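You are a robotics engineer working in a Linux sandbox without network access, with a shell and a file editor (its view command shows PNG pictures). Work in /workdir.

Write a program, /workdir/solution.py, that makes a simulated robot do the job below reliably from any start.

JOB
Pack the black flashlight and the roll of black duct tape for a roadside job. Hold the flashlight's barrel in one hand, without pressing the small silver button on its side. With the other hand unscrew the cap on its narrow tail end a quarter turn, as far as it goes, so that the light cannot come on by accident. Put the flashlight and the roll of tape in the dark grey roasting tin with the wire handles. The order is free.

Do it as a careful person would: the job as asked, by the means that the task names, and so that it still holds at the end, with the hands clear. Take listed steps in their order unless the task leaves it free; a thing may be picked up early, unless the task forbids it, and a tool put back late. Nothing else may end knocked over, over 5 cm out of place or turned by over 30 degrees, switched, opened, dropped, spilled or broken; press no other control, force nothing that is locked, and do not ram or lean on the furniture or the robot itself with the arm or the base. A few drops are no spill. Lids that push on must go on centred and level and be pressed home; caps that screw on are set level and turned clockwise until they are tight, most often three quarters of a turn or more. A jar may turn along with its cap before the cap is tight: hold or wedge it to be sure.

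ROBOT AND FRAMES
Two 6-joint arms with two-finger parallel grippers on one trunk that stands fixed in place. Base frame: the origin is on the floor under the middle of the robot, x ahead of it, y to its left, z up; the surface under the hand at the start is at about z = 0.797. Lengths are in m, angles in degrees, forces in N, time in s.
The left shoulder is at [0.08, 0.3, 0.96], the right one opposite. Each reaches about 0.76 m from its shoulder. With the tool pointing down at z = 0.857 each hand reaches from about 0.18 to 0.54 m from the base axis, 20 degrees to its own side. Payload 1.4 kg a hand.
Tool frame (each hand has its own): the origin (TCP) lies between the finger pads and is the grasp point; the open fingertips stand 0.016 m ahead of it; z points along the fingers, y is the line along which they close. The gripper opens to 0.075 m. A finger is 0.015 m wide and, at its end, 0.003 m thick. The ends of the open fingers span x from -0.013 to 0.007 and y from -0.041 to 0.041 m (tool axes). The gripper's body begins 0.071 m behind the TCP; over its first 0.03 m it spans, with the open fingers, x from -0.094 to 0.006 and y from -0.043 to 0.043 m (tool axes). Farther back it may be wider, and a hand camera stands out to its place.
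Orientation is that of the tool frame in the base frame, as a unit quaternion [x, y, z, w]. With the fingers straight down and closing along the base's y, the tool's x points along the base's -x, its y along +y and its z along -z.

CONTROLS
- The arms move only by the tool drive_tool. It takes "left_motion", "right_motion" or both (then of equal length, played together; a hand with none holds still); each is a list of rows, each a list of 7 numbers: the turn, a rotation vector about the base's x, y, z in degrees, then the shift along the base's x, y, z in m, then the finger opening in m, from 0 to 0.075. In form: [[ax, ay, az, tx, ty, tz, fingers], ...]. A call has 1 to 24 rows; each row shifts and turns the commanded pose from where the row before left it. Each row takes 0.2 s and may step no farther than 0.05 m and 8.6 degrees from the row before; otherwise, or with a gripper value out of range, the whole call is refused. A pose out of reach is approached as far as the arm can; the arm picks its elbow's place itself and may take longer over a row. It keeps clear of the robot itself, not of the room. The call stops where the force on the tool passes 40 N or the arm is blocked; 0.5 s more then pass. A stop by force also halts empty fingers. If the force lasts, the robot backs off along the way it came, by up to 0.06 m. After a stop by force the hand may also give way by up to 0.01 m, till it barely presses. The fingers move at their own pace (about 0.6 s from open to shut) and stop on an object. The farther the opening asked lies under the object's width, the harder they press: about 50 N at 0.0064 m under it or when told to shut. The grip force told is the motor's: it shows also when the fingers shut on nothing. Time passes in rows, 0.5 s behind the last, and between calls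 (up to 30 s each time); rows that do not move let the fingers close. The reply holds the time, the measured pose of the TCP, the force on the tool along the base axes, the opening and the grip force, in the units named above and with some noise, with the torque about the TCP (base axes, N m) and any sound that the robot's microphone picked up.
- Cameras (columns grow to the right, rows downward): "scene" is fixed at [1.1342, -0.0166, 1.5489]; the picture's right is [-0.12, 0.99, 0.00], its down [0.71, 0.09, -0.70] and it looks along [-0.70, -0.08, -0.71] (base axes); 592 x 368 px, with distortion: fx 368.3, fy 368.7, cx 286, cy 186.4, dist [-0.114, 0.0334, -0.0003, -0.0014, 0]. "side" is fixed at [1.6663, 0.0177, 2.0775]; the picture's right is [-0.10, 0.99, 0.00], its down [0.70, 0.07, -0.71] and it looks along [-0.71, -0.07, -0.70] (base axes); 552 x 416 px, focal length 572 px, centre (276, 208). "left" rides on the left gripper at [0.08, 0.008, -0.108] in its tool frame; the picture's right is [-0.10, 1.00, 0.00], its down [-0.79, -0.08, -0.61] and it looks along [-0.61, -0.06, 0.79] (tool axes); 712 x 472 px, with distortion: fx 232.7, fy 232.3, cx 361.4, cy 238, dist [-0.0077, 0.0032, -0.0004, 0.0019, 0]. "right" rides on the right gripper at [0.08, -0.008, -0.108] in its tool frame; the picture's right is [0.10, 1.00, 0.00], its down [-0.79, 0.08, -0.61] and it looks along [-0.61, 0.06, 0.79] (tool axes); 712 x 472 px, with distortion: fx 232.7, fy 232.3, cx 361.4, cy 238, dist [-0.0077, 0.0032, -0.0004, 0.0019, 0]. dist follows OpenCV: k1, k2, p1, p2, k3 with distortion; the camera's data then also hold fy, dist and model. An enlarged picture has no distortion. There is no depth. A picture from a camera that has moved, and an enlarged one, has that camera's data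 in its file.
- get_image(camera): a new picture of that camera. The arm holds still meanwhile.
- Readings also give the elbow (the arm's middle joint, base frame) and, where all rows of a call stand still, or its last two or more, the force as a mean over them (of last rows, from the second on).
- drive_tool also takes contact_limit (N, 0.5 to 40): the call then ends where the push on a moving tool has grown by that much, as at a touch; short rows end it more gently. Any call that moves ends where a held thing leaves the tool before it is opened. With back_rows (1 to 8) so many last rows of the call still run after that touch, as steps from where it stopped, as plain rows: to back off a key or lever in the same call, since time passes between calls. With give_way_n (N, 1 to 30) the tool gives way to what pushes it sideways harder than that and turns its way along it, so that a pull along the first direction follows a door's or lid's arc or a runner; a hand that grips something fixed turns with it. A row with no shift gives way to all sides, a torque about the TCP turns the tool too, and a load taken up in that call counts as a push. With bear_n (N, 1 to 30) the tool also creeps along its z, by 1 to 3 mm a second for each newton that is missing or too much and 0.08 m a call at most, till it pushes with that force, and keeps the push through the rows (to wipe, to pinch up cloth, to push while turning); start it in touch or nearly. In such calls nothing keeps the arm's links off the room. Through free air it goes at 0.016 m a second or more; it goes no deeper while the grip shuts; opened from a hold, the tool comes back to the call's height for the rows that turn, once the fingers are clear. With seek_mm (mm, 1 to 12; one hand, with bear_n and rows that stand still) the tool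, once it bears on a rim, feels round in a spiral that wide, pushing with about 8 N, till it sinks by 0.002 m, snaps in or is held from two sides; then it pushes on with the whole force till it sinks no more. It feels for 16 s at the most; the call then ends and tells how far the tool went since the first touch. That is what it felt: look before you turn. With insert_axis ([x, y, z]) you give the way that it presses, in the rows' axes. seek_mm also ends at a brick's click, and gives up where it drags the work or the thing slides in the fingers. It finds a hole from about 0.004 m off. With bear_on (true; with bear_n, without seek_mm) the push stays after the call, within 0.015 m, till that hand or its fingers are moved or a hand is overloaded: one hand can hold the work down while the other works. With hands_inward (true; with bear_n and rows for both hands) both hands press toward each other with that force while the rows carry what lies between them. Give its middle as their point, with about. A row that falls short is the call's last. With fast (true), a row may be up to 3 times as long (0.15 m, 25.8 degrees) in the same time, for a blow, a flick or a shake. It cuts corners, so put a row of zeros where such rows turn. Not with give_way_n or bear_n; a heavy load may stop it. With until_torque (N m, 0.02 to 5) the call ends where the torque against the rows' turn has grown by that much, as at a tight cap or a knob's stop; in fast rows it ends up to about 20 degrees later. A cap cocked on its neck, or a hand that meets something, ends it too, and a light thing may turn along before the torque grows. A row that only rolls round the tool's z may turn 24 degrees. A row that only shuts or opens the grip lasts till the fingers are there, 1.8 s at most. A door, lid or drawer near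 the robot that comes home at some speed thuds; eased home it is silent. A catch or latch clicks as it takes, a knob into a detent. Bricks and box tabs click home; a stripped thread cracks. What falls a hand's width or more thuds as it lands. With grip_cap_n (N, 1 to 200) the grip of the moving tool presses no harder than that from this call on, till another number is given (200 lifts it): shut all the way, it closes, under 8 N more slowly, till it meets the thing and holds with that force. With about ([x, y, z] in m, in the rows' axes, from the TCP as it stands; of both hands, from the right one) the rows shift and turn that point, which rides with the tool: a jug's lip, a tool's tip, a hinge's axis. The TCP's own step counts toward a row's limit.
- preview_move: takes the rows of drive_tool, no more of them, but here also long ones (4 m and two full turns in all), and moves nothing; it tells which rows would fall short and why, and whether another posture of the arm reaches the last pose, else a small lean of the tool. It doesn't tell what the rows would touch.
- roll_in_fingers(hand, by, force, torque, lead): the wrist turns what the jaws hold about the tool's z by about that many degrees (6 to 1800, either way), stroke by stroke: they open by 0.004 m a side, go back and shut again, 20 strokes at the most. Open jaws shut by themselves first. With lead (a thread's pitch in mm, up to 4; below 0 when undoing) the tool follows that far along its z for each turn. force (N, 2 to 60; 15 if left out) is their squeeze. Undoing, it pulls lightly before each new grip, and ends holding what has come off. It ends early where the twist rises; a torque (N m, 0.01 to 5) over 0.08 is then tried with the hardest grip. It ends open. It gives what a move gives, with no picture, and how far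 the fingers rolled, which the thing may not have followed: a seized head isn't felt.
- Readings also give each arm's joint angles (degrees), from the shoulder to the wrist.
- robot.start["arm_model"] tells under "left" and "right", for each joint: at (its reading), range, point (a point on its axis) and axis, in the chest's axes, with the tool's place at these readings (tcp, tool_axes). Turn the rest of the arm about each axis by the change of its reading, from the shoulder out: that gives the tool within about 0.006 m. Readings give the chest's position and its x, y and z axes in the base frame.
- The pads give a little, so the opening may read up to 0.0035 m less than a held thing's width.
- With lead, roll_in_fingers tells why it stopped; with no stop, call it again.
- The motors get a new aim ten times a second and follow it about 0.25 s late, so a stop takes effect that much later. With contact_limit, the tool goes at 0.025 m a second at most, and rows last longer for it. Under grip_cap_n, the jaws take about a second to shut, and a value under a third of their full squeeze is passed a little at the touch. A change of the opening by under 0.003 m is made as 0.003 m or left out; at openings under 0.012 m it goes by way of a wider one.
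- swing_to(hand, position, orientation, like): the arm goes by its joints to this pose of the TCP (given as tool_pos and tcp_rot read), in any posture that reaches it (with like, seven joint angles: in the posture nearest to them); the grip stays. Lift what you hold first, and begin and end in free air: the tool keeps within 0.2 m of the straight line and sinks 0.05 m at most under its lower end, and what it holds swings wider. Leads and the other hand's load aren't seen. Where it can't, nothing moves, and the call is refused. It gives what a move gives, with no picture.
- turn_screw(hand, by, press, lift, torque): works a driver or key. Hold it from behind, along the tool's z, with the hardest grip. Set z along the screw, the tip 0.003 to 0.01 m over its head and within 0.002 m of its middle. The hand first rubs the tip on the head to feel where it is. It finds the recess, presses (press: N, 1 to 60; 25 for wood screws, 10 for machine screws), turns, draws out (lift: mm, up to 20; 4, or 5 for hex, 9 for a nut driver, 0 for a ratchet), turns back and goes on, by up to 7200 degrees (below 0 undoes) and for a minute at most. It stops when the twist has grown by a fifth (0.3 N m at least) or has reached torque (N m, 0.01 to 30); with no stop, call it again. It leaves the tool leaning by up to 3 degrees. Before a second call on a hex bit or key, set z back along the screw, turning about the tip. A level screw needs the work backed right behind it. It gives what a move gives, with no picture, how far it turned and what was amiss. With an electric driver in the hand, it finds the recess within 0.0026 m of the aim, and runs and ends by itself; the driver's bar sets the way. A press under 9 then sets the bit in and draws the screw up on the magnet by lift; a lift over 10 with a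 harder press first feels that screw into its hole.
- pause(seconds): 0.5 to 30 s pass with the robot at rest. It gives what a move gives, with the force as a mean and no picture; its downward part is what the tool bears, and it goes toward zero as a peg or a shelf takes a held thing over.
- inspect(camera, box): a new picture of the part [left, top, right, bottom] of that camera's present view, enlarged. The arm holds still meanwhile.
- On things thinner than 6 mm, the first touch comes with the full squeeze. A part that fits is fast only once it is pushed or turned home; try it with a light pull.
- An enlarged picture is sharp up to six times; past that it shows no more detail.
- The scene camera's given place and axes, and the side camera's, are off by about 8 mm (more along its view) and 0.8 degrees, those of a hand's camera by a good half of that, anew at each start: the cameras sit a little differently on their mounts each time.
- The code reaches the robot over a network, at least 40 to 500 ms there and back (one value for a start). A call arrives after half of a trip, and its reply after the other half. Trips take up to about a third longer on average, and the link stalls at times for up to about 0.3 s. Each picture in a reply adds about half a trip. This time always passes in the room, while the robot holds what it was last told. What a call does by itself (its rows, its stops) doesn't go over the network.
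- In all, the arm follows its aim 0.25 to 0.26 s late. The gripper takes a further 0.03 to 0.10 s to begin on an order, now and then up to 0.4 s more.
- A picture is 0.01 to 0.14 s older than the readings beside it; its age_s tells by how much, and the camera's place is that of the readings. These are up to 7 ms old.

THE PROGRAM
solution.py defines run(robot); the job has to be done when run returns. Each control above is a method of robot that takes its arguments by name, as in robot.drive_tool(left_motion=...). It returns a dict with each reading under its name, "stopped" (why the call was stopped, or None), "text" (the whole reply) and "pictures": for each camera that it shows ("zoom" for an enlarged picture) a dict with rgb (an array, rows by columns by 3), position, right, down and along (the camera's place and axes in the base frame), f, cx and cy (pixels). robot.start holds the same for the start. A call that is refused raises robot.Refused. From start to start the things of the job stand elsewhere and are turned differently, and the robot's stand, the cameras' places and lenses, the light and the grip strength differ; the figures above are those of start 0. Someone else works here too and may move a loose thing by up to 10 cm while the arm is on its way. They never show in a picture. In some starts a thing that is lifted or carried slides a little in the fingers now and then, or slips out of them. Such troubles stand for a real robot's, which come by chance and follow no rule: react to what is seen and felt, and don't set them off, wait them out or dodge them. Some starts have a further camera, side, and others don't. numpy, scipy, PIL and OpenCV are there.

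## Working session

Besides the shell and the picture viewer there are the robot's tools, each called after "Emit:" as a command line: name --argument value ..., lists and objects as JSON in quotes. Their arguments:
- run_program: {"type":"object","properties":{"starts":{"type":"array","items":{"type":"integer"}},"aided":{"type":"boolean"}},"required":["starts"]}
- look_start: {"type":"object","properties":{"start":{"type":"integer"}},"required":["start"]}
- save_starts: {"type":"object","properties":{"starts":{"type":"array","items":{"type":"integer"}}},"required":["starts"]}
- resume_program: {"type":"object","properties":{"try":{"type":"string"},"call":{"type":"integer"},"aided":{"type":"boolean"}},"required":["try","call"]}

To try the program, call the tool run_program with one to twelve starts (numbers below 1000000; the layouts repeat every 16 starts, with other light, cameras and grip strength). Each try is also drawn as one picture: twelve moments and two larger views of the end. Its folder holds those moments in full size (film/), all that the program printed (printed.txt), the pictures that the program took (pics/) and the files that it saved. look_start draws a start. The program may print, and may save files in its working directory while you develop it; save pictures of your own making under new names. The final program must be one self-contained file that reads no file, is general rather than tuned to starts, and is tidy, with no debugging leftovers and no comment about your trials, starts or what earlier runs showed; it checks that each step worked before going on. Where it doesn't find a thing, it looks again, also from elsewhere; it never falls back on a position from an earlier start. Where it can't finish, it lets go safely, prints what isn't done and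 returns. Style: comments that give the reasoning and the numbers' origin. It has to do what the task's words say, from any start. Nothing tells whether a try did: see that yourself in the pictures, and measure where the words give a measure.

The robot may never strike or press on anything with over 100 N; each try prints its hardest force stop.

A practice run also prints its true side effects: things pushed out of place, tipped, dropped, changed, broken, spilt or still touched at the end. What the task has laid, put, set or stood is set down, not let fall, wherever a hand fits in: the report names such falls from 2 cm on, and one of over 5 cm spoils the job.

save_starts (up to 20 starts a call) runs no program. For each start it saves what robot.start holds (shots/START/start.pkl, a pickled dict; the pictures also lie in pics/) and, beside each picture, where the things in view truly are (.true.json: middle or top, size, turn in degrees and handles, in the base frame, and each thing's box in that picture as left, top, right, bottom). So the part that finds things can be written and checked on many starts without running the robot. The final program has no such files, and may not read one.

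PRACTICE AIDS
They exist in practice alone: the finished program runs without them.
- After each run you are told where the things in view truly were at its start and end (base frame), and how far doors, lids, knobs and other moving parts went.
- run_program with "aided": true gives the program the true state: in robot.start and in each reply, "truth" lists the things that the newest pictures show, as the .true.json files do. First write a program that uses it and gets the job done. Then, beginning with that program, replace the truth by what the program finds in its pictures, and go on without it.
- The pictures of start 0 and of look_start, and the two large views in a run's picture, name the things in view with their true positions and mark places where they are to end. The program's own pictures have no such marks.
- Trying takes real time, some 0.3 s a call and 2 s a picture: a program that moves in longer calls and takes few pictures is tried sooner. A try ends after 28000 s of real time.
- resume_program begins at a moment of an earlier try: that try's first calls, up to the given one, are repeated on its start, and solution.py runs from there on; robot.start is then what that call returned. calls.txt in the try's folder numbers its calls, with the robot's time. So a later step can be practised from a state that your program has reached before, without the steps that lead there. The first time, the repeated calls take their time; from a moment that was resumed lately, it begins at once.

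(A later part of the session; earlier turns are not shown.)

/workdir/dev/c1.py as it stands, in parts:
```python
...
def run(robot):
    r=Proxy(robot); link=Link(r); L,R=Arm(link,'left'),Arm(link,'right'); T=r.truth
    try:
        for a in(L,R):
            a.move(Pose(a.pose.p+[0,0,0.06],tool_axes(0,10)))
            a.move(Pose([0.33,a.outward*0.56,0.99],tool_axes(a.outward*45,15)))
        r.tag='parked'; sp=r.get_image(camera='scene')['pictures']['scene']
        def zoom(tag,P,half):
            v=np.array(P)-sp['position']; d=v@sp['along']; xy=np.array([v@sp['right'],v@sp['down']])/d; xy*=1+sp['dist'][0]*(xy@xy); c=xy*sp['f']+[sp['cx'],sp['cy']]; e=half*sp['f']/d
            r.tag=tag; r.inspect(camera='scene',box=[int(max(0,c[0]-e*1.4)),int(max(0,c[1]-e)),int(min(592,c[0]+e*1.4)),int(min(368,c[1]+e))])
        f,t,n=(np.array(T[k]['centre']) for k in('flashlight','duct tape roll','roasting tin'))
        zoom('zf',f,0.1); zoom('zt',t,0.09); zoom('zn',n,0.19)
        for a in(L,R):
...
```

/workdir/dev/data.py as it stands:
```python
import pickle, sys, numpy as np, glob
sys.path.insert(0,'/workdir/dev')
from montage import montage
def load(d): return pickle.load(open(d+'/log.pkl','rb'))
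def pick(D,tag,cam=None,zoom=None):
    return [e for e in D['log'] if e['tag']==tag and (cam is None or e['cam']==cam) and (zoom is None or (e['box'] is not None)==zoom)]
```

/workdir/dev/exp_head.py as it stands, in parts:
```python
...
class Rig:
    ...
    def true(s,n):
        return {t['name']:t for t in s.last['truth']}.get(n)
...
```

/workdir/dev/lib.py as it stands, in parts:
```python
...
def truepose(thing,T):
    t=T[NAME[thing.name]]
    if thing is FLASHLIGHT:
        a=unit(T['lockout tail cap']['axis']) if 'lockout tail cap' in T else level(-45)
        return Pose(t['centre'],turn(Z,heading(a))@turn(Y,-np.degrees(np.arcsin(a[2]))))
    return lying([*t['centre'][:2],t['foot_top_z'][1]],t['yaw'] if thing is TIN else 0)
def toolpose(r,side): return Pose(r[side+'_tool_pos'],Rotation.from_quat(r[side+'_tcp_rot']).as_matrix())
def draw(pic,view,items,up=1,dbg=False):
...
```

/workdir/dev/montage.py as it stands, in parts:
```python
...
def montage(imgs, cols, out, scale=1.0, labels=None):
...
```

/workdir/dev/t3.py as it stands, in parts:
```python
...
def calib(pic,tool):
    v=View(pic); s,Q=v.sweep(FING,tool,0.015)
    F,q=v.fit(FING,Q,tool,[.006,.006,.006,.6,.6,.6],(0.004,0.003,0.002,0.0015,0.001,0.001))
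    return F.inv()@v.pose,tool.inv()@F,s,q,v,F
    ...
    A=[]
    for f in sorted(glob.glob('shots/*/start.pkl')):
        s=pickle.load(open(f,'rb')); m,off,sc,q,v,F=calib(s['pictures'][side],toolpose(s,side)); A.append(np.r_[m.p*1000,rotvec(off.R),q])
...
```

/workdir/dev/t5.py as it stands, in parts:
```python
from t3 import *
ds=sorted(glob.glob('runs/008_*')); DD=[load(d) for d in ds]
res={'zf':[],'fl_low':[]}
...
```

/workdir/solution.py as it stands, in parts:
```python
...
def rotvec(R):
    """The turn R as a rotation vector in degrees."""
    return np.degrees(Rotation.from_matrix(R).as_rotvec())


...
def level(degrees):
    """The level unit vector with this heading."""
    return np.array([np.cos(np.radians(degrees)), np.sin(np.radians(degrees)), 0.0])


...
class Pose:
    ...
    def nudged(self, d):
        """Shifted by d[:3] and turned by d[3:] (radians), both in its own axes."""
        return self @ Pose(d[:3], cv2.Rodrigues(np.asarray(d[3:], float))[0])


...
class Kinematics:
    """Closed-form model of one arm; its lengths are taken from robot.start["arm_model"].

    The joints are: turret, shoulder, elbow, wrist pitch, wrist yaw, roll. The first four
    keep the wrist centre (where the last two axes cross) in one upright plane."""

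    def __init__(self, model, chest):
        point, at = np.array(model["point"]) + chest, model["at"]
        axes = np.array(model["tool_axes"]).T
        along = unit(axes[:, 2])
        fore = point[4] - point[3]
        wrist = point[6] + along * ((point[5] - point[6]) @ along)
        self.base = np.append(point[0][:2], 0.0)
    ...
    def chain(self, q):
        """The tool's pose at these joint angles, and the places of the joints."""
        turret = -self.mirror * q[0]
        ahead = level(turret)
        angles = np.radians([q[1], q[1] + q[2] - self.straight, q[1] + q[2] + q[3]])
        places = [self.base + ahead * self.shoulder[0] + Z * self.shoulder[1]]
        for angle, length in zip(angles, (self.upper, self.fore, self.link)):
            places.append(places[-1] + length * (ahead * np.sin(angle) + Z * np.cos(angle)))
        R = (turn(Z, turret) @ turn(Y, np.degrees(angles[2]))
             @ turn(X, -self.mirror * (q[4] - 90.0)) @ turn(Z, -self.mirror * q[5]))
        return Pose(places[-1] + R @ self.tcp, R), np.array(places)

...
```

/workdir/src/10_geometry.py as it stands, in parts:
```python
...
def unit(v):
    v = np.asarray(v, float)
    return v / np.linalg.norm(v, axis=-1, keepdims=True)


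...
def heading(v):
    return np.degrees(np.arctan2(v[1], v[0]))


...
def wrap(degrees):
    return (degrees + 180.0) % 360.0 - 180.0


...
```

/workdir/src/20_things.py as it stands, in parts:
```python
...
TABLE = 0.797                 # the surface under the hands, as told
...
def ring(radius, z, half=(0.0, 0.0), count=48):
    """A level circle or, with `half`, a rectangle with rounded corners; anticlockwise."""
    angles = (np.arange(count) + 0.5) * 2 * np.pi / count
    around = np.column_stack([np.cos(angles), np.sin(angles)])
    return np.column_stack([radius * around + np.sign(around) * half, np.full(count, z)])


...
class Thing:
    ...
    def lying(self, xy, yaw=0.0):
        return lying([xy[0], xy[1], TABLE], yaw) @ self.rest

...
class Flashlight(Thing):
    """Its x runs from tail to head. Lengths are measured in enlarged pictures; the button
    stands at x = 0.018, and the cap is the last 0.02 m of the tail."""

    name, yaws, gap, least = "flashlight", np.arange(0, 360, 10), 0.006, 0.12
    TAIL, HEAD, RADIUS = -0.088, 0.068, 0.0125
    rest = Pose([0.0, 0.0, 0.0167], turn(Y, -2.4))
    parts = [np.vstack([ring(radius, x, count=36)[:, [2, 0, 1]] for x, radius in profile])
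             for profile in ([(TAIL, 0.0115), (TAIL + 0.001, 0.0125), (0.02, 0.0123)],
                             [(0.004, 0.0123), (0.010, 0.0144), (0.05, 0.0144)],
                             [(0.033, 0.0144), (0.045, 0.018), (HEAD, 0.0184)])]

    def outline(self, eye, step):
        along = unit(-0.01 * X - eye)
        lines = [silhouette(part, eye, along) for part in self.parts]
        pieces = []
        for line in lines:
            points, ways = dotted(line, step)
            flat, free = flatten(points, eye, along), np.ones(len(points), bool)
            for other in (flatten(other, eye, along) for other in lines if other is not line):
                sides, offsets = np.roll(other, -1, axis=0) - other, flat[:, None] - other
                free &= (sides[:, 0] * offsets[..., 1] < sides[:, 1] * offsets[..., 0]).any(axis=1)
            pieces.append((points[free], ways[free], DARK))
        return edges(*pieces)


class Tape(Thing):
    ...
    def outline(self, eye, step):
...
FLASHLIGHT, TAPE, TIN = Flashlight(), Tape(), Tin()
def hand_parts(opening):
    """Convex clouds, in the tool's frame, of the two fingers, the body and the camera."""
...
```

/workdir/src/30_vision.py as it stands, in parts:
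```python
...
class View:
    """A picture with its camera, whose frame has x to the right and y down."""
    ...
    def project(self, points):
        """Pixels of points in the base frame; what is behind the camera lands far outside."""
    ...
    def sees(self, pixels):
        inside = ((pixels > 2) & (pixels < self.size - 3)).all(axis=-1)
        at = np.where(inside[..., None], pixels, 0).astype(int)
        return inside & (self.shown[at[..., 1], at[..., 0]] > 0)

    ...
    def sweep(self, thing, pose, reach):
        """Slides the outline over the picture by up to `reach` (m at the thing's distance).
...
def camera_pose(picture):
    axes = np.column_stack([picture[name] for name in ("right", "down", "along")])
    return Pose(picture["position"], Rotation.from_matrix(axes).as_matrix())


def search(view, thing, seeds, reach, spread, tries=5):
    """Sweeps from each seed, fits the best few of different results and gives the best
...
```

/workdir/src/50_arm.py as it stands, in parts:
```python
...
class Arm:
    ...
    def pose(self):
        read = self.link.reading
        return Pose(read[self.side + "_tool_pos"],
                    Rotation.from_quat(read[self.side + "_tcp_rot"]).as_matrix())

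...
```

View /workdir/view/a.png

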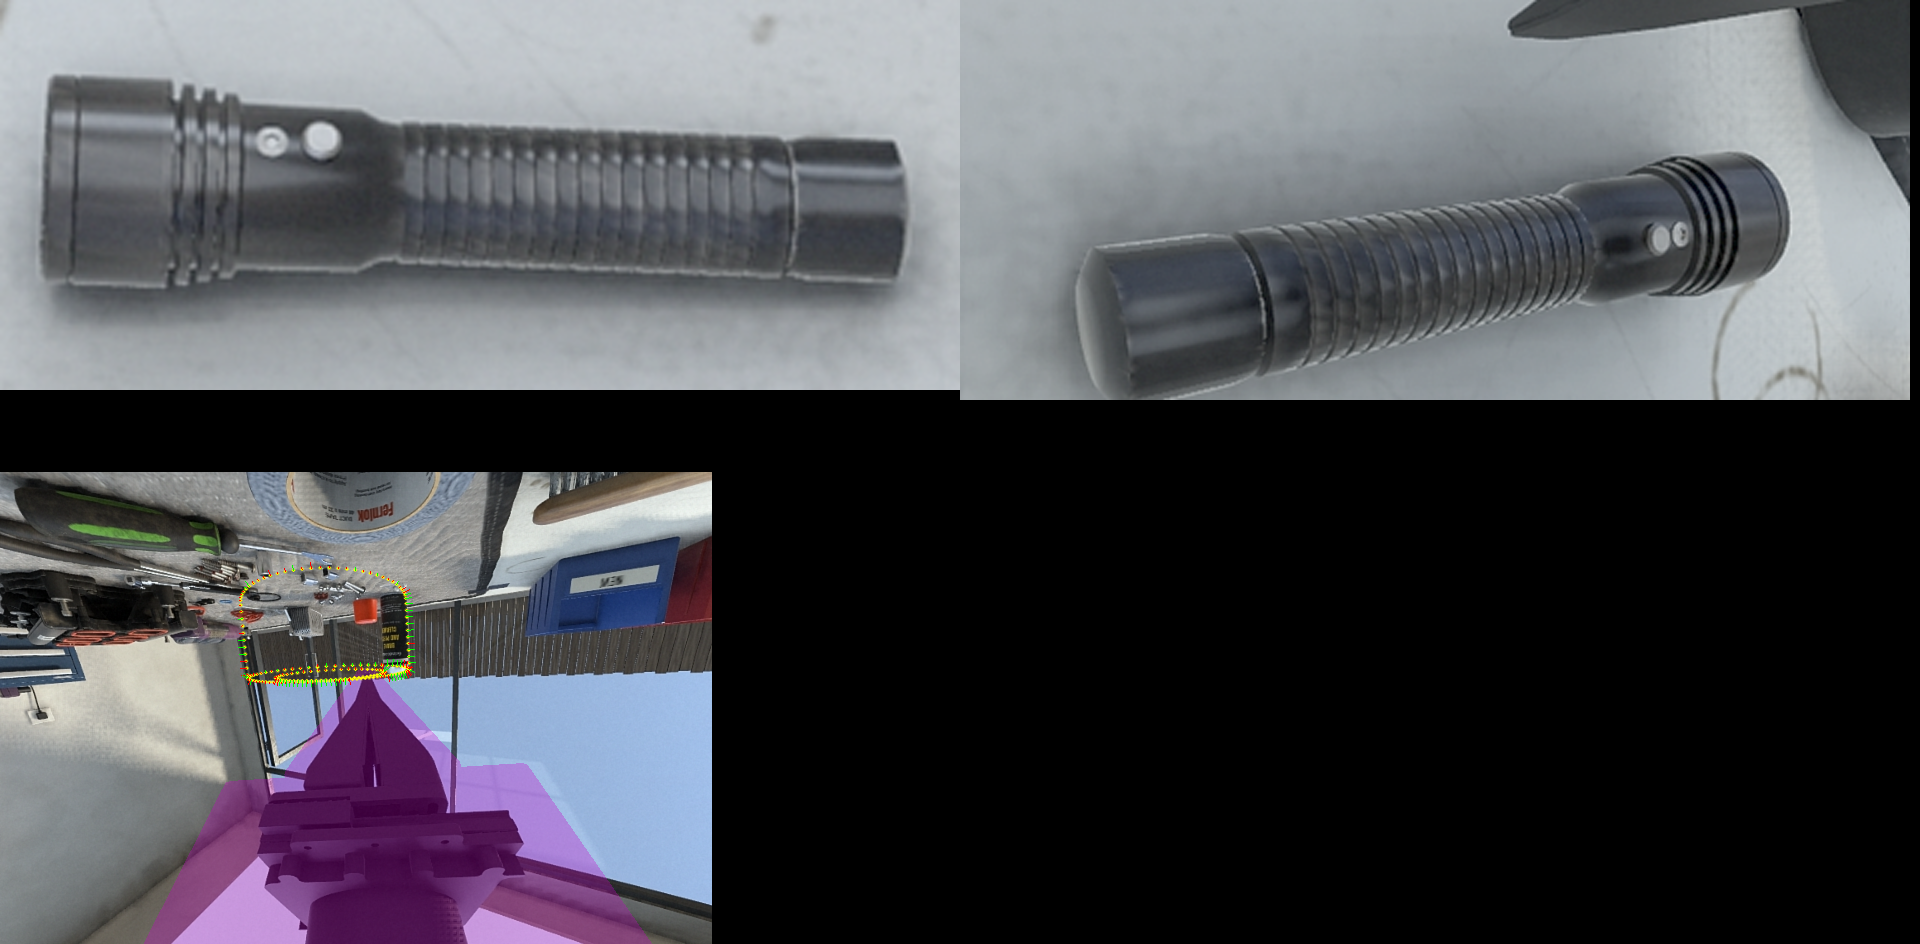

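```bash
cd /workdir; python3 - <<'E'
f='/workdir/src/20_things.py'; s=open(f).read()
old=s[s.index("             for profile in ("):s.index("    def outline(self, eye, step):\n        along = unit(-0.01")]
new='''             for profile in ([(TAIL, 0.0115), (TAIL + 0.001, 0.0124), (0.02, 0.0119)],
                             [(0.005, 0.012), (0.012, 0.0139), (0.05, 0.0141)],
                             [(0.034, 0.0163), (0.044, 0.018), (HEAD, 0.0183)])]

'''
open(f,'w').write(s.replace(old,new))
E
cat > dev/t6.py <<'E'
from lib import *
def survey(view,thing):
    seeds=[thing.lying((x,y),yaw) for x in np.arange(0.39,0.95,0.13) for y in np.arange(-0.52,0.53,0.13) for yaw in thing.yaws if view.sees(view.project(np.array([x,y,TABLE])))]
    return search(view,thing,seeds,0.07,[.05,.05,.006,.5,.5,20],8)
items=[]
for d in sorted(glob.glob('runs/008_*')):
    e=pick(load(d),'parked')[0]; items.append((d[-2:]+'p',e['pic'],e['truth']))
for f in sorted(glob.glob('shots/*/start.pkl'),key=lambda f:int(f.split('/')[1])):
    s=pickle.load(open(f,'rb')); T={}
    for g in glob.glob(f.replace('start.pkl','pics/*.true.json')): T.update({t['name']:t for t in json.load(open(g))['things']})
    items.append((f.split('/')[1],s['pictures']['scene'],T))
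bad=[]
for name,pic,T in items[int(sys.argv[1]):int(sys.argv[2])]:
    v=View(pic); out=[]; line=name
    for thing in(FLASHLIGHT,TAPE,TIN):
        t0=time.time(); F,q=survey(v,thing); P=truepose(thing,T); a=wrap(heading(F.R[:,0])-heading(P.R[:,0]))
        a=0 if thing is TAPE else (wrap(2*a)/2 if thing is TIN else a); err=np.linalg.norm((F.p-P.p)[:2])
        line+=' | %.2f %s %+.0f %.1fs%s'%(q,((F.p-P.p)[:2]*1000).round(),a,time.time()-t0,' BAD' if err>0.04 or abs(a)>6 else ''); out.append((thing,F,(255,255,0)))
    print(line,flush=True)
    if 'BAD' in line: bad.append(draw(pic,v,out))
if bad: montage(bad[:9],3,'view/%s.png'%sys.argv[3])
E
export OMP_NUM_THREADS=1 OPENBLAS_NUM_THREADS=1; (python3 dev/t6.py 0 22 a > /tmp/a.txt & python3 dev/t6.py 22 44 b > /tmp/b.txt; wait); cat /tmp/a.txt /tmp/b.txt
```

```text
16p | 0.97 [-14.   5.] +0 4.9s | 0.83 [-13.   4.] +0 0.3s | 0.88 [-12.   9.] -0 2.8s
17p | 1.00 [ 5. -0.] -1 5.0s | 0.89 [ 1. -1.] +0 0.3s | 0.95 [-5.  3.] -1 2.8s
19p | 0.95 [-2. -9.] -1 4.3s | 0.81 [ 1. -4.] +0 0.3s | 0.79 [ -1. -10.] +0 2.5s
20p | 1.00 [7. 2.] +0 5.5s | 0.85 [5. 1.] +0 0.3s | 0.71 [1. 4.] +0 3.1s
25p | 0.94 [-4. -5.] -0 5.3s | 0.89 [-5. -2.] +0 0.3s | 0.90 [-10. -10.] +1 3.1s
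28p | 0.93 [-1.  7.] -0 4.7s | 0.77 [7. 6.] +0 0.3s | 0.90 [7. 6.] +0 2.6s
29p | 0.97 [-1. -4.] -1 5.8s | 0.85 [-0. -4.] +0 0.4s | 0.87 [-2. -2.] +0 3.5s
30p | 0.96 [14.  2.] +1 4.2s | 0.76 [14. -5.] +0 0.3s | 0.95 [5. 5.] +0 2.3s
0 | 0.75 [-19.  14.] -0 5.0s | 0.87 [-4.  4.] +0 0.3s | 0.83 [-10.   3.] -0 2.9s
1 | 0.99 [-11.  -7.] -1 5.0s | 0.87 [-5. -6.] +0 0.3s | 0.86 [-8. -6.] -0 2.8s
2 | 0.88 [-23.   4.] -1 4.8s | 0.75 [-2. -2.] +0 0.3s | 0.82 [-26. -11.] -1 2.7s
3 | 0.91 [-4. -8.] -1 4.2s | 0.82 [-0. -2.] +0 0.3s | 0.87 [ 1. -7.] +0 2.4s
4 | 0.96 [ 37. -10.] -1 6.2s | 0.95 [31. -7.] +0 0.4s | 0.73 [28. -7.] +1 3.5s
5 | 0.91 [-18.   1.] -0 5.2s | 0.85 [-9.  0.] +0 0.3s | 0.86 [-27.  -8.] -0 2.9s
6 | 0.99 [-6. -9.] -0 4.9s | 0.80 [-6. -9.] +0 0.3s | 0.60 [-9. -6.] -0 2.6s
7 | 0.96 [6. 0.] -0 4.4s | 0.87 [10.  1.] +0 0.3s | 0.70 [8. 2.] -1 2.4s
8 | 0.96 [ 3. -2.] +0 5.0s | 0.83 [5. 0.] +0 0.3s | 0.84 [ 5. -2.] -0 3.0s
9 | 1.00 [-10.  -3.] -0 6.1s | 0.86 [-10.  -4.] +0 0.4s | 0.93 [-11.   1.] +0 3.4s
10 | 0.94 [-13. -13.] -1 5.2s | 0.87 [ -7. -12.] +0 0.3s | 0.95 [-13. -15.] +0 2.9s
11 | 0.97 [-13.  -6.] -1 5.0s | 0.88 [-10.  -4.] +0 0.3s | 0.95 [-11.  -5.] -1 2.7s
12 | 0.99 [-3. -4.] +0 5.2s | 0.89 [-0.  2.] +0 0.3s | 0.95 [ 2. -5.] +1 3.0s
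13 | 0.96 [-5.  6.] -0 5.9s | 0.81 [-4.  0.] +0 0.3s | 0.85 [-6.  2.] -1 3.3s
14 | 0.99 [17.  2.] -0 4.0s | 0.79 [15.  0.] +0 0.3s | 0.92 [ 2. 20.] -0 2.3s
15 | 0.94 [-8.  4.] -1 5.0s | 0.81 [-3.  3.] +0 0.3s | 0.91 [-8.  4.] -0 2.9s
32 | 0.95 [-10. -10.] -1 4.9s | 0.89 [-12.  -9.] +0 0.3s | 0.88 [-21. -12.] -1 2.9s
33 | 0.98 [ 4. -3.] -2 4.9s | 0.91 [ 4. -3.] +0 0.3s | 0.81 [-4. -2.] -1 2.8s
34 | 0.94 [-24.   2.] -0 4.8s | 0.75 [-10.  -0.] +0 0.3s | 0.92 [-6. -3.] +0 2.7s
35 | 0.99 [-12.  11.] +0 4.3s | 0.85 [-10.  10.] +0 0.3s | 0.76 [-10.  10.] -0 2.4s
36 | 1.00 [ 18. -18.] -0 4.5s | 0.79 [ 19. -17.] +0 0.3s | 0.79 [ 19. -16.] +0 2.6s
37 | 0.99 [ 4. -8.] +0 4.9s | 0.81 [ 5. -7.] +0 0.3s | 0.65 [308. -51.] +8 2.7s BAD
38 | 0.94 [  2. -19.] +0 5.2s | 0.79 [  2. -12.] +0 0.3s | 0.89 [  9. -19.] +1 2.7s
39 | 0.96 [-15. -11.] -0 5.1s | 0.82 [-13. -15.] +0 0.3s | 0.83 [-13. -13.] -1 2.8s
40 | 0.96 [ -8. -15.] +1 6.2s | 0.90 [-6. -8.] +0 0.4s | 0.84 [  2. -15.] +1 3.4s
41 | 0.94 [1. 2.] -0 5.7s | 0.73 [5. 3.] +0 0.4s | 0.91 [5. 2.] +0 3.1s
42 | 0.96 [  6. -12.] -0 5.1s | 0.88 [ 1. -9.] +0 0.3s | 0.82 [  5. -12.] +0 2.9s
43 | 0.96 [  2. -24.] -0 5.9s | 0.90 [  1. -22.] +0 0.3s | 0.86 [  0. -21.] -1 3.3s
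44 | 1.00 [-2. -1.] -1 5.3s | 0.83 [-4. -2.] +0 0.3s | 0.82 [-6.  3.] -1 2.8s
45 | 0.96 [ 19. -35.] -1 5.8s | 0.91 [ 19. -31.] +0 0.4s | 0.76 [ 16. -39.] -0 3.2s BAD
46 | 0.98 [ -3. -21.] -0 5.0s | 0.86 [ -0. -22.] +0 0.3s | 0.83 [-20.  -9.] +1 2.7s
47 | 0.99 [28. -7.] +0 6.2s | 0.85 [22. -3.] +0 0.4s | 0.84 [17.  4.] -0 3.4s
48 | 0.98 [ 4. 12.] -1 4.9s | 0.89 [ 6. 12.] +0 0.3s | 0.86 [0. 9.] -1 2.7s
49 | 0.90 [-7.  2.] -0 3.9s | 0.94 [-9.  2.] +0 0.3s | 0.85 [-8.  1.] -0 2.3s
50 | 0.92 [-12. -12.] +1 6.2s | 0.63 [-14. -10.] +0 0.4s | 0.43 [ 298. -187.] -13 3.8s BAD
51 | 0.88 [10.  4.] -1 5.2s | 0.93 [6. 3.] +0 0.3s | 0.88 [1. 7.] -0 2.8s
```

View /workdir/view/b.png

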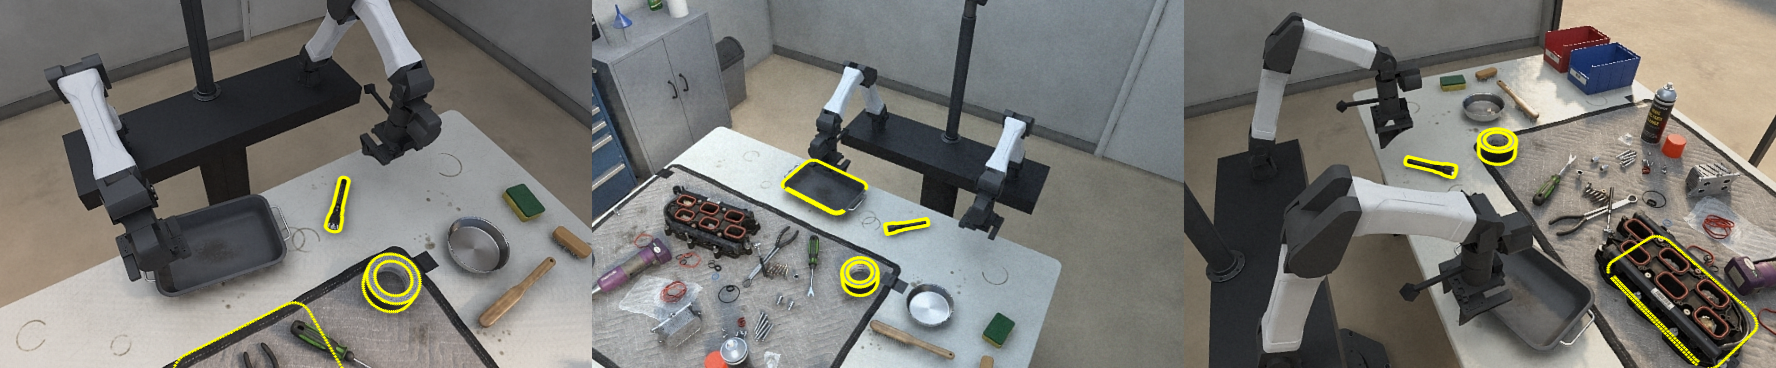

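```bash
cd /workdir; cat > src/10_geometry.py <<'E'
import itertools

import cv2
import numpy as np
from scipy.spatial import cKDTree
from scipy.spatial.transform import Rotation

X, Y, Z = np.eye(3)


# ---------------------------------------------------------------- geometry

def norm(v):
    return np.linalg.norm(v, axis=-1)


def unit(v):
    return np.asarray(v, float) / norm(v)[..., None]


def dot(a, b):
    return (a * b).sum(axis=-1)


def turn(axis, degrees):
    return cv2.Rodrigues(unit(axis) * np.radians(degrees))[0]


def rotvec(R):
    """The turn R as a rotation vector in degrees."""
    return np.degrees(Rotation.from_matrix(R).as_rotvec())


def heading(v):
    return np.degrees(np.arctan2(v[..., 1], v[..., 0]))


def level(degrees):
    """The level unit vector with this heading."""
    angle = np.radians(degrees)
    return np.stack([np.cos(angle), np.sin(angle), 0.0 * angle], axis=-1)


class Pose:
    """A frame, or an array of frames: origin p and axes (the columns of R) in the parent."""

    def __init__(self, p=(0.0, 0.0, 0.0), R=np.eye(3)):
        self.p, self.R = np.asarray(p, float), np.asarray(R, float)

    def __matmul__(self, other):
        return Pose(self.p + (self.R @ other.p[..., None])[..., 0], self.R @ other.R)

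    def __call__(self, points):
        """Points of this frame in the parent's."""
        return points @ np.swapaxes(self.R, -1, -2) + (
            self.p if np.ndim(points) == 1 else self.p[..., None, :])

    def __getitem__(self, index):
        return Pose(self.p[index], self.R[index])

    def inv(self):
        back = np.swapaxes(self.R, -1, -2)
        return Pose(-(back @ self.p[..., None])[..., 0], back)

    def shifted(self, by):
        return Pose(self.p + by, self.R)

    def turned(self, axis, degrees):
        """Turned in place about an axis of the parent frame."""
        return Pose(self.p, turn(axis, degrees) @ self.R)

    def nudged(self, d):
        """Shifted by d[:3] and turned by d[3:] (radians), both in its own axes."""
        return self @ Pose(d[:3], cv2.Rodrigues(np.asarray(d[3:], float))[0])


def stack(poses):
    poses = list(poses)
    return Pose(np.reshape([pose.p for pose in poses], (-1, 3)),
                np.reshape([pose.R for pose in poses], (-1, 3, 3)))


def tool_axes(azimuth, tilt=0.0):
    """Fingers down and then raised by `tilt` toward `azimuth`. They close level, and the
    hand's camera trails behind them."""
    return turn(Z, azimuth) @ turn(Y, -tilt) @ np.diag([-1.0, 1.0, -1.0])


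# -------------------------------------------------------------- kinematics

class Kinematics:
    """Closed-form model of one arm; its lengths are taken from robot.start["arm_model"].

    The joints are: turret, shoulder, elbow, wrist pitch, wrist yaw, roll. The first four
    keep the wrist centre (where the last two axes cross) in one upright plane."""

    def __init__(self, model, chest):
        point, at = np.array(model["point"]) + chest, model["at"]
        axes = np.array(model["tool_axes"]).T
        along = unit(axes[:, 2])
        fore = point[4] - point[3]
        wrist = point[6] + along * ((point[5] - point[6]) @ along)
        self.base = np.append(point[0][:2], 0.0)
        self.shoulder = np.array([norm((point[1] - point[0])[:2]), point[1][2]])
        self.upper, self.fore = norm(point[3] - point[1]), norm(fore)
        self.straight = at[1] + at[3] - np.degrees(np.arctan2(norm(fore[:2]), fore[2]))
        self.link = norm(wrist - point[4])
        self.tcp = axes.T @ (np.array(model["tcp"]) + chest - wrist)
        self.limits = np.array(model["range"])[[0, 1, 3, 4, 5, 6]]
        self.mirror = -np.sign(model["axis"][0][2])

    def joints(self, pose):
        """Joint angles for tool poses, and the length the arm has to spare (m)."""
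        wrist = pose.p - pose.R @ self.tcp - self.base
        turret = heading(wrist)
        ahead, left = level(turret), level(turret + 90.0)
        x, y, z = (pose.R[..., i] for i in range(3))
        pitch = np.arctan2(dot(z, ahead), z[..., 2]) % (2 * np.pi)
        yaw = np.degrees(np.arcsin(np.clip(dot(z, left), -1.0, 1.0)))
        unrolled = ahead * np.cos(pitch)[..., None] - Z * np.sin(pitch)[..., None]
        roll = np.degrees(np.arctan2(-dot(y, unrolled), dot(x, unrolled)))
        out = dot(wrist, ahead) - self.shoulder[0] - self.link * np.sin(pitch)
        up = wrist[..., 2] - self.shoulder[1] - self.link * np.cos(pitch)
        span = np.hypot(out, up)
        bend = np.arccos(np.clip((span ** 2 - self.upper ** 2 - self.fore ** 2)
                                 / (2 * self.upper * self.fore), -1.0, 1.0))
        shoulder = np.degrees(np.arctan2(out, up) - np.arctan2(
            self.fore * np.sin(bend), self.upper + self.fore * np.cos(bend)))
        elbow = np.degrees(bend) + self.straight
        q = [-self.mirror * turret, shoulder, elbow, np.degrees(pitch) - shoulder - elbow,
             90.0 + self.mirror * yaw, -self.mirror * roll]
        return np.stack(q, axis=-1), self.upper + self.fore - span

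    def chain(self, q):
        """The tool's pose at these joint angles, and the places of the joints."""
        turret = -self.mirror * q[0]
        ahead = level(turret)
        angles = np.radians([q[1], q[1] + q[2] - self.straight, q[1] + q[2] + q[3]])
        places = [self.base + ahead * self.shoulder[0] + Z * self.shoulder[1]]
        for angle, length in zip(angles, (self.upper, self.fore, self.link)):
            places.append(places[-1] + length * (ahead * np.sin(angle) + Z * np.cos(angle)))
        R = (turn(Z, turret) @ turn(Y, np.degrees(angles[2]))
             @ turn(X, -self.mirror * (q[4] - 90.0)) @ turn(Z, -self.mirror * q[5]))
        return Pose(places[-1] + R @ self.tcp, R), np.array(places)

    def slack(self, pose):
        """How far poses are inside the arm's limits, in degrees (below 0: out of reach).
        A millimetre of spare length counts as half a degree."""
        q, spare = self.joints(pose)
        room = np.minimum(q - self.limits[:, 0], self.limits[:, 1] - q).min(axis=-1)
        return np.minimum(room, spare * 500.0)
E
sed -i 's/return lying(\[xy\[0\], xy\[1\], TABLE\], yaw) @ self.rest/return Pose([xy[0], xy[1], TABLE], turn(Z, yaw)) @ self.rest/' src/20_things.py
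cat >> dev/lib.py <<'E'
def wrap(d): return (d+180.)%360-180
def lying(p,yaw): return Pose(p,turn(Z,yaw))
S0=pickle.load(open('/workdir/shots/0/start.pkl','rb'))
KIN={s:Kinematics(S0['arm_model'][s],np.array(S0['chest position'])) for s in('left','right')}
E
cat > dev/st.py <<'E'
from lib import *
def skin(opening,n=7):
    P=[]
    for c in hand_parts(opening):
        for a,b in itertools.combinations(c,2): P+=list(np.linspace(a,b,max(2,int(norm(a-b)/0.006))))
    # stalk and wrist
    P+=list(np.linspace([0,0,-0.122],[0.08,0,-0.122],14))
    for z in np.arange(-0.2,-0.1,0.01): P+=list(ring(0.035,z,count=24)+[-0.044,0,0])
    return np.array(P)
def barrel(tau,s=-0.028): return Pose([s,0,0.004],tool_axes(0,tau))
def cap(roll,back=0): return Pose([-0.088-0.001-back,0,0],np.column_stack([Z,-Y,X])@turn(Z,roll))  # roll 0: camera on the holder's side
if __name__=='__main__':
  print(KIN['left'].limits, KIN['left'].shoulder)
  for tau in(-10,0,10,20):
    tree=cKDTree(barrel(tau)(skin(0.024)))
    for op in(0.025,0.05):
      print(tau,op,[(r,int(1000*tree.query(cap(r)(skin(op)))[0].min())) for r in range(0,181,15)])
  for tau in(0,10,20):
   for y in(0.0,0.08,0.16,0.24):
    best=[]
    C=[(x,z,h,dip,spin) for x in(.42,.46,.5) for z in(.89,.92) for h in range(0,180,15) for dip in(20,30,40,50,60,70) for spin in range(-60,61,15)]
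    F=stack(Pose([x,y,z],turn(Z,h)@turn(Y,dip)@turn(X,spin))@Pose([0.028,0,0]) for x,z,h,dip,spin in C)
    sl=KIN['left'].slack(F@barrel(tau)); rolls=np.arange(-180,181+120,15)
    sr=np.minimum(KIN['right'].slack(F[:,None]@stack(cap(r) for r in rolls)),KIN['right'].slack(F[:,None]@stack(cap(r,0.05) for r in rolls)))
    for k in range(25):
        s=np.minimum(sl,sr[:,k:k+9].min(1)); i=s.argmax(); best.append((round(s[i]),rolls[k+8],C[i]))
    print(tau,y,[(int(a),int(b),c) for a,b,c in sorted(best,reverse=True)[:3]])
E
python3 dev/st.py; grep -n "reach" runs/008_start17/printed.txt | cut -c1-420
```

```text
[[-148.  173.]
 [ -88.  118.]
 [   2.  175.]
 [ -88.   88.]
 [   2.  178.]
 [-118.  118.]] [0.02   0.9601]
-10 0.025 [(0, 36), (15, 36), (30, 36), (45, 36), (60, 36), (75, 36), (90, 36), (105, 36), (120, 36), (135, 36), (150, 36), (165, 36), (180, 36)]
-10 0.05 [(0, 37), (15, 37), (30, 37), (45, 37), (60, 37), (75, 38), (90, 39), (105, 38), (120, 37), (135, 37), (150, 37), (165, 37), (180, 37)]
0 0.025 [(0, 39), (15, 39), (30, 39), (45, 39), (60, 39), (75, 39), (90, 39), (105, 39), (120, 39), (135, 25), (150, 23), (165, 20), (180, 20)]
0 0.05 [(0, 39), (15, 39), (30, 39), (45, 39), (60, 39), (75, 39), (90, 39), (105, 39), (120, 36), (135, 25), (150, 21), (165, 18), (180, 20)]
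10 0.025 [(0, 37), (15, 37), (30, 36), (45, 36), (60, 37), (75, 36), (90, 36), (105, 31), (120, 18), (135, 7), (150, 4), (165, 2), (180, 2)]
10 0.05 [(0, 37), (15, 36), (30, 35), (45, 35), (60, 34), (75, 34), (90, 34), (105, 27), (120, 16), (135, 1), (150, 1), (165, 2), (180, 4)]
20 0.025 [(0, 28), (15, 28), (30, 29), (45, 28), (60, 21), (75, 17), (90, 18), (105, 12), (120, 2), (135, 2), (150, 0), (165, 0), (180, 1)]
20 0.05 [(0, 28), (15, 28), (30, 29), (45, 28), (60, 20), (75, 16), (90, 15), (105, 7), (120, 2), (135, 1), (150, 0), (165, 0), (180, 1)]
0 0.0 [(38, 270, (0.46, 0.92, 30, 30, -45)), (37, 300, (0.46, 0.92, 45, 30, -30)), (37, 285, (0.46, 0.92, 45, 30, -30))]
0 0.08 [(44, 270, (0.46, 0.89, 45, 30, -30)), (43, 285, (0.46, 0.89, 45, 30, -30)), (43, 255, (0.46, 0.92, 45, 30, -30))]
0 0.16 [(46, 285, (0.5, 0.89, 45, 20, -45)), (46, 270, (0.46, 0.89, 45, 20, -45)), (46, 255, (0.46, 0.89, 45, 20, -30))]
0 0.24 [(53, 270, (0.42, 0.89, 60, 20, -30)), (48, 285, (0.46, 0.89, 60, 20, -30)), (47, 300, (0.5, 0.89, 60, 20, -45))]
10 0.0 [(42, 285, (0.5, 0.92, 30, 30, -45)), (42, 270, (0.5, 0.92, 30, 30, -45)), (42, 255, (0.42, 0.89, 30, 40, -30))]
10 0.08 [(47, 285, (0.46, 0.92, 30, 30, -45)), (47, 270, (0.46, 0.92, 30, 30, -45)), (46, 255, (0.42, 0.92, 30, 30, -45))]
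10 0.16 [(51, 270, (0.42, 0.89, 45, 30, -30)), (51, 255, (0.42, 0.89, 45, 30, -30)), (49, 285, (0.5, 0.89, 45, 20, -45))]
10 0.24 [(54, 270, (0.42, 0.89, 60, 30, -30)), (50, 285, (0.46, 0.89, 45, 20, -45)), (50, 255, (0.42, 0.89, 45, 20, -30))]
20 0.0 [(49, 255, (0.42, 0.89, 15, 40, -45)), (48, 270, (0.42, 0.92, 15, 40, -45)), (45, 240, (0.42, 0.89, 15, 40, -45))]
20 0.08 [(48, 285, (0.5, 0.89, 30, 30, -45)), (48, 270, (0.5, 0.89, 30, 30, -45)), (46, 255, (0.46, 0.89, 30, 30, -30))]
20 0.16 [(54, 270, (0.5, 0.89, 30, 20, -45)), (51, 255, (0.42, 0.89, 45, 30, -30)), (50, 285, (0.5, 0.89, 30, 20, -45))]
20 0.24 [(55, 285, (0.46, 0.92, 45, 20, -45)), (55, 270, (0.46, 0.89, 45, 20, -30)), (51, 255, (0.42, 0.89, 45, 20, -30))]
```

```bash
cd /workdir; cat > dev/st2.py <<'E'
from st import *
corn=np.vstack(hand_parts(0.05))
rolls=np.arange(-180,181+120,15)
for tau in(0,10,20):
   tree=cKDTree(barrel(tau,-0.025)(skin(0.024))); hh=np.array([tree.query(cap(r)(skin(0.03)))[0].min() for r in rolls])
   for y in(0.0,0.1,0.2):
    best=[]
    C=[(x,z,h,dip,spin) for x in(.42,.46,.5) for z in(.88,.90,.92) for h in range(0,180,15) for dip in(20,30,40,50,60,70) for spin in range(-75,76,15)]
    F=stack(Pose([x,y,z],turn(Z,h)@turn(Y,dip)@turn(X,spin))@Pose([0.025,0,0]) for x,z,h,dip,spin in C)
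    L=F@barrel(tau,-0.025); sl=np.minimum(KIN['left'].slack(L),1000*(np.minimum(L(corn)[...,2].min(-1),F(FLASHLIGHT.parts[2])[...,2].min(-1)+0.01)-TABLE-0.01))
    Rr=F[:,None]@stack(cap(r) for r in rolls)
    sr=np.minimum(KIN['right'].slack(Rr),KIN['right'].slack(F[:,None]@stack(cap(r,0.05) for r in rolls)))
    sr=np.minimum(sr,1000*(Rr(corn)[...,2].min(-1)-TABLE-0.01)); sr=np.minimum(sr,hh*1000)
    for k in range(24):
        s=np.minimum(sl,sr[:,k:k+9].min(1))+0.01*np.minimum(sl,KIN['right'].slack(Rr[:,k])); i=s.argmax(); best.append((round(s[i]),rolls[k+8],rolls[k],C[i]))
    print(tau,y,[(int(a),int(wrap(b)),int(wrap(e)),c) for a,b,e,c in sorted(best,reverse=True)[:4]])
E
python3 dev/st2.py; grep -c . runs/008_start17/printed.txt; tail -22 runs/008_start17/printed.txt | cut -c1-330 | sed -n 8,14p
```

```text
0 0.0 [(27, -30, -150, (0.5, 0.9, 30, 30, -60)), (23, -75, 165, (0.46, 0.92, 30, 30, -45)), (23, -90, 150, (0.46, 0.92, 30, 30, -45)), (23, -105, 135, (0.42, 0.92, 15, 20, -45))]
0 0.1 [(27, -30, -150, (0.5, 0.9, 45, 20, -60)), (23, -75, 165, (0.46, 0.9, 45, 20, -30)), (23, -90, 150, (0.42, 0.92, 45, 30, -30)), (23, -105, 135, (0.42, 0.92, 45, 30, -30))]
0 0.2 [(28, -15, -135, (0.5, 0.92, 45, 20, -75)), (27, -30, -150, (0.5, 0.9, 45, 20, -60)), (23, -75, 165, (0.42, 0.9, 60, 20, -30)), (23, -90, 150, (0.42, 0.9, 60, 20, -30))]
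10 0.0 [(15, 0, -120, (0.5, 0.88, 45, 20, -75)), (10, -15, -135, (0.5, 0.9, 30, 20, -60)), (8, 15, -105, (0.5, 0.88, 60, 20, -75)), (6, -30, -150, (0.46, 0.92, 15, 20, -60))]
10 0.1 [(17, 0, -120, (0.5, 0.9, 45, 20, -75)), (10, 15, -105, (0.5, 0.88, 60, 20, -75)), (10, -15, -135, (0.5, 0.88, 45, 20, -60)), (6, 30, -90, (0.5, 0.88, 75, 20, -75))]
10 0.2 [(19, 0, -120, (0.46, 0.9, 60, 20, -75)), (12, 15, -105, (0.5, 0.88, 75, 20, -75)), (10, -15, -135, (0.46, 0.92, 45, 20, -60)), (6, -30, -150, (0.5, 0.9, 45, 20, -45))]
20 0.0 [(7, 15, -105, (0.5, 0.88, 45, 20, -75)), (3, 30, -90, (0.5, 0.88, 60, 20, -75)), (3, 0, -120, (0.5, 0.88, 30, 20, -75)), (2, -15, -135, (0.5, 0.9, 15, 20, -60))]
20 0.1 [(10, 15, -105, (0.5, 0.88, 60, 20, -75)), (3, 0, -120, (0.5, 0.9, 30, 20, -75)), (2, 135, 15, (0.42, 0.88, 0, 20, 15)), (2, 30, -90, (0.5, 0.88, 75, 20, -75))]
20 0.2 [(10, 15, -105, (0.5, 0.88, 75, 20, -75)), (5, 105, -15, (0.42, 0.88, 0, 20, 30)), (5, 90, -30, (0.42, 0.88, 0, 20, 45)), (4, 0, -120, (0.5, 0.9, 30, 20, -75))]
15
#17 19s L 9x d[173.8  14.6  55.1] r[-20. -31.  22.] -> [0.6249 0.0642 0.9567] q [23. 49. 49. 36. 90. -0.] F [ 1. -1.  0.] T [0.01, 0.11, -0.04] w 0.0 40  
#19 21s L 5x d[ 86.3 -28.9 -51.7] r[ -5. -11.   1.] -> [0.7115 0.0349 0.903 ] q [22. 75. 20. 28. 90.  0.] F [-6.  2.  0.] T [-0.01, 0.0, -0.08] w 0.0 40  
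#21 24s L 11x d[-211.5  215.1   77. ] r[ 5. 27. 22.] -> [0.5017 0.2505 0.9738] q [ 7. 20. 84. 46. 94.  6.] F [-2. -1. -4.] T [-0.04, -0.08, 0.05] w 0.0746 0  
#22 27s L 13x d[-171.7  309.5   16.2] r[-6. 13. 45.] -> [0.3311 0.5595 0.9997] q [-44.  18.  79.  67.  90.   2.] F [-3. -3. -2.] T [0.06, -0.02, 0.07] w 0.0746 0  
#23 30s R 12x d[121.  310.2 -53.9] r[-3. -9. 52.] -> [ 0.4444 -0.2511  0.9384] q [  7.  13. 100.  42.  90.   0.] F [-7. -1. -2.] T [0.02, 0.07, 0.03] w 0.075 0  
#25 33s R 8x d[  3.6   2.1 -48.4] r[-5.  9. 41.] -> [ 0.4515 -0.2483  0.8906] q [  8.  25.  93.  49.  81. -39.] F [-6. -1. -2.] T [-0.06, -0.09, -0.05] w 0.075 0  
#27 35s R 8x d[-3.5 -0.7 49.4] r[  5.  -9. -40.] -> [ 0.4487 -0.247   0.9368] q [ 7. 14. 99. 43. 89. -1.] F [5. 2. 1.] T [0.06, 0.06, 0.03] w 0.075 0  
```

```bash
cd /workdir; cat > dev/t7.py <<'E'
from t3 import *
D=load('runs/008_start17'); side='left'
M=calib(pick(D,'fingers',side)[0]['pic'],toolpose(pick(D,'fingers',side)[0]['read'],side))[0]; ims=[]
for tag in('tape_high','tape_low'):
    e=pick(D,tag)[0]; T=toolpose(e['read'],side); v=View(e['pic'],T@M); P=truepose(TAPE,e['truth'])
    print(tag,e['n'],T.p,camera_pose(e['pic']).p,v.pose.p,P.p,e['pic']['age_s'])
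    seeds=[P.shifted([dx,0,dz]) for dx in(-.03,0,.03) for dz in(0,-.02,-.04,-.06,-.08)]
    for s in seeds:
        sc,Q=v.sweep(TAPE,s,0.02); F,q=v.fit(TAPE,Q,Q,[.05,.05,.05,3,3,20])
        if q>0.6: print(round(sc,2),round(q,2),((F.p-P.p)*1000).round(1),rotvec(F.R).round(1)); G=F
    ims.append(draw(e['pic'],v,[(TAPE,G,(255,255,0)),(TAPE,P,(255,0,0))]))
montage(ims,2,'view/a.png')
E
python3 dev/t7.py | awk 'NR<5 || /tape/ || NR%3==0'; cat runs/008_start17/calls.txt | sed -n 15,22p | cut -c1-200
```

```text
tape_high 18 [0.6249 0.0642 0.9567] [0.5053 0.1219 0.9745] [0.5071 0.1179 0.979 ] [0.739 0.024 0.849] 0.074
0.45 0.97 [  1.4   7.7 -18.3] [ 2.2  2.  -1.6]
0.28 0.97 [  1.3   7.6 -18.3] [2.3 1.8 9.8]
0.67 0.96 [  1.    7.7 -18. ] [2.2 2.1 4.9]
0.63 0.95 [  1.3   7.6 -18.2] [ 2.1  2.  -1.1]
0.41 0.98 [  1.    7.7 -18. ] [ 2.2  2.1 -1.2]
tape_low 20 [0.7115 0.0349 0.903 ] [0.5888 0.0913 0.8895] [0.5911 0.0873 0.8979] [0.739 0.024 0.849] 0.067
0.56 1.0 [-18.3  13.3 -56.5] [ 4.3  7.2 -0.1]
15 15.3 s inspect
16 16.8 s drive_tool
17 19.2 s drive_tool
18 19.3 s get_image
19 21.0 s drive_tool
20 21.1 s get_image
21 24.0 s drive_tool
22 27.2 s drive_tool
```

View /workdir/view/a.png

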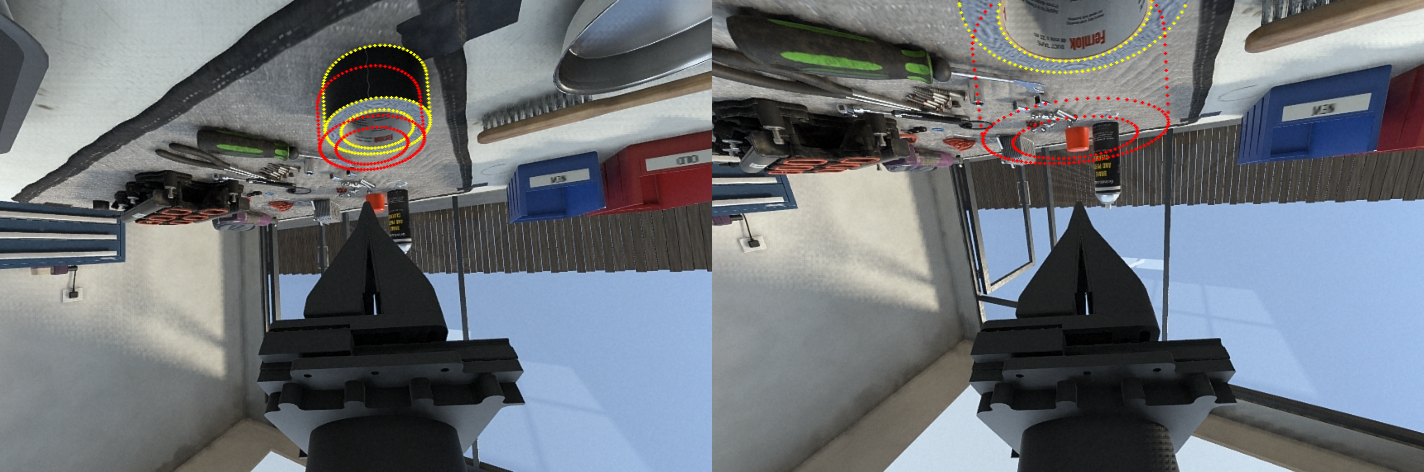

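```bash
cd /workdir; cat > dev/st2.py <<'E'
from st import *
corn=np.vstack(hand_parts(0.05))
rolls=np.arange(-180,181+120,15)
for n in(4,7):
 for tau in(0,10,15):
   tree=cKDTree(barrel(tau,-0.025)(skin(0.024))); hh=np.array([tree.query(cap(r)(skin(0.03)))[0].min() for r in rolls])
   for y in(0.05,0.2):
    best=[]
    C=[(x,z,h,dip,spin) for x in(.42,.46,.5) for z in(.88,.90,.92) for h in range(0,180,15) for dip in(20,30,40,50,60,70) for spin in range(-75,76,15)]
    F=stack(Pose([x,y,z],turn(Z,h)@turn(Y,dip)@turn(X,spin))@Pose([0.025,0,0]) for x,z,h,dip,spin in C)
    L=F@barrel(tau,-0.025); sl=np.minimum(KIN['left'].slack(L),1000*(np.minimum(L(corn)[...,2].min(-1),F(FLASHLIGHT.parts[2])[...,2].min(-1)+0.01)-TABLE-0.01))
    Rr=F[:,None]@stack(cap(r) for r in rolls); Rb=F[:,None]@stack(cap(r,0.04) for r in rolls)
    sr=np.minimum(KIN['right'].slack(Rr),KIN['right'].slack(Rb))
    sr=np.minimum(sr,1000*(Rr(corn)[...,2].min(-1)-TABLE-0.01)); sr=np.minimum(sr,hh*1000)
    eye=Rr(np.array([0.08,0,-0.108])); ray=unit(Rr.p-eye); hit=Rr.p+ray*((TABLE-Rr.p[...,2])/np.minimum(ray[...,2],-0.01))[...,None]
    for k in range(24):
        ok=(hit[:,k:k+n+1,0]<0.64).any(1)
        s=np.minimum(sl,sr[:,k:k+n+1].min(1))+0.01*np.minimum(sl,KIN['right'].slack(Rr[:,k]))-100*~ok; i=s.argmax(); best.append((round(s[i]),rolls[k+n],rolls[k],C[i],hit[i,k+n,:2].round(2).tolist(),hit[i,k,:2].round(2).tolist()))
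    print(n*15,tau,y,[(int(a),int(wrap(b)),int(wrap(e)),*c) for a,b,e,*c in sorted(best,reverse=True)[:2]])
E
python3 dev/st2.py
```

```text
60 0 0.05 [(36, -60, -120, (0.42, 0.92, 60, 50, -15), [0.57, 0.03], [0.79, 0.27]), (29, -75, -135, (0.42, 0.92, 60, 50, -15), [0.62, 0.06], [0.83, 0.4])]
60 0 0.2 [(35, -60, -120, (0.46, 0.9, 75, 30, -15), [0.63, 0.26], [2.77, 2.92]), (33, -45, -105, (0.42, 0.9, 75, 30, -30), [0.59, 0.26], [2.73, 2.92])]
60 10 0.05 [(25, -45, -105, (0.5, 0.92, 45, 50, -30), [0.64, -0.01], [0.92, 0.17]), (23, -30, -90, (0.5, 0.92, 45, 50, -45), [0.64, -0.01], [0.92, 0.17])]
60 10 0.2 [(29, -45, -105, (0.42, 0.9, 60, 40, -45), [0.63, 0.22], [1.26, 0.95]), (25, -30, -90, (0.46, 0.92, 60, 40, -45), [0.63, 0.2], [1.12, 0.63])]
60 15 0.05 [(22, -30, -90, (0.5, 0.92, 45, 50, -45), [0.64, -0.01], [0.92, 0.17]), (22, -45, -105, (0.46, 0.92, 45, 40, -30), [0.62, 0.0], [1.21, 0.29])]
60 15 0.2 [(25, -30, -90, (0.46, 0.92, 60, 40, -45), [0.63, 0.2], [1.12, 0.63]), (22, -15, -75, (0.46, 0.9, 60, 30, -60), [0.64, 0.21], [3.39, 2.23])]
105 0 0.05 [(26, -45, -150, (0.42, 0.9, 45, 40, -45), [0.62, 0.02], [1.5, 1.54]), (24, -30, -135, (0.5, 0.92, 45, 50, -45), [0.64, -0.01], [0.98, 0.53])]
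105 0 0.2 [(27, -30, -135, (0.42, 0.88, 75, 20, -45), [0.59, 0.27], [3.01, 9.85]), (27, -45, -150, (0.42, 0.88, 75, 20, -30), [0.59, 0.27], [3.01, 9.85])]
105 10 0.05 [(18, -15, -120, (0.46, 0.88, 45, 30, -60), [0.6, 0.02], [8.5, 8.09]), (16, 0, -105, (0.42, 0.88, 45, 20, -75), [0.6, 0.03], [7.49, 7.12])]
105 10 0.2 [(20, -15, -120, (0.42, 0.9, 60, 30, -60), [0.6, 0.21], [7.1, 11.77]), (15, 0, -105, (0.5, 0.88, 75, 20, -60), [0.61, 0.24], [4.63, 9.37])]
105 15 0.05 [(15, 0, -105, (0.42, 0.88, 45, 20, -75), [0.6, 0.03], [7.49, 7.12]), (10, 15, -90, (0.5, 0.88, 60, 20, -75), [0.62, 0.06], [6.86, 7.84])]
105 15 0.2 [(15, 0, -105, (0.5, 0.88, 75, 20, -60), [0.61, 0.24], [4.63, 9.37]), (11, 15, -90, (0.5, 0.88, 75, 20, -75), [0.61, 0.24], [4.63, 9.37])]
```

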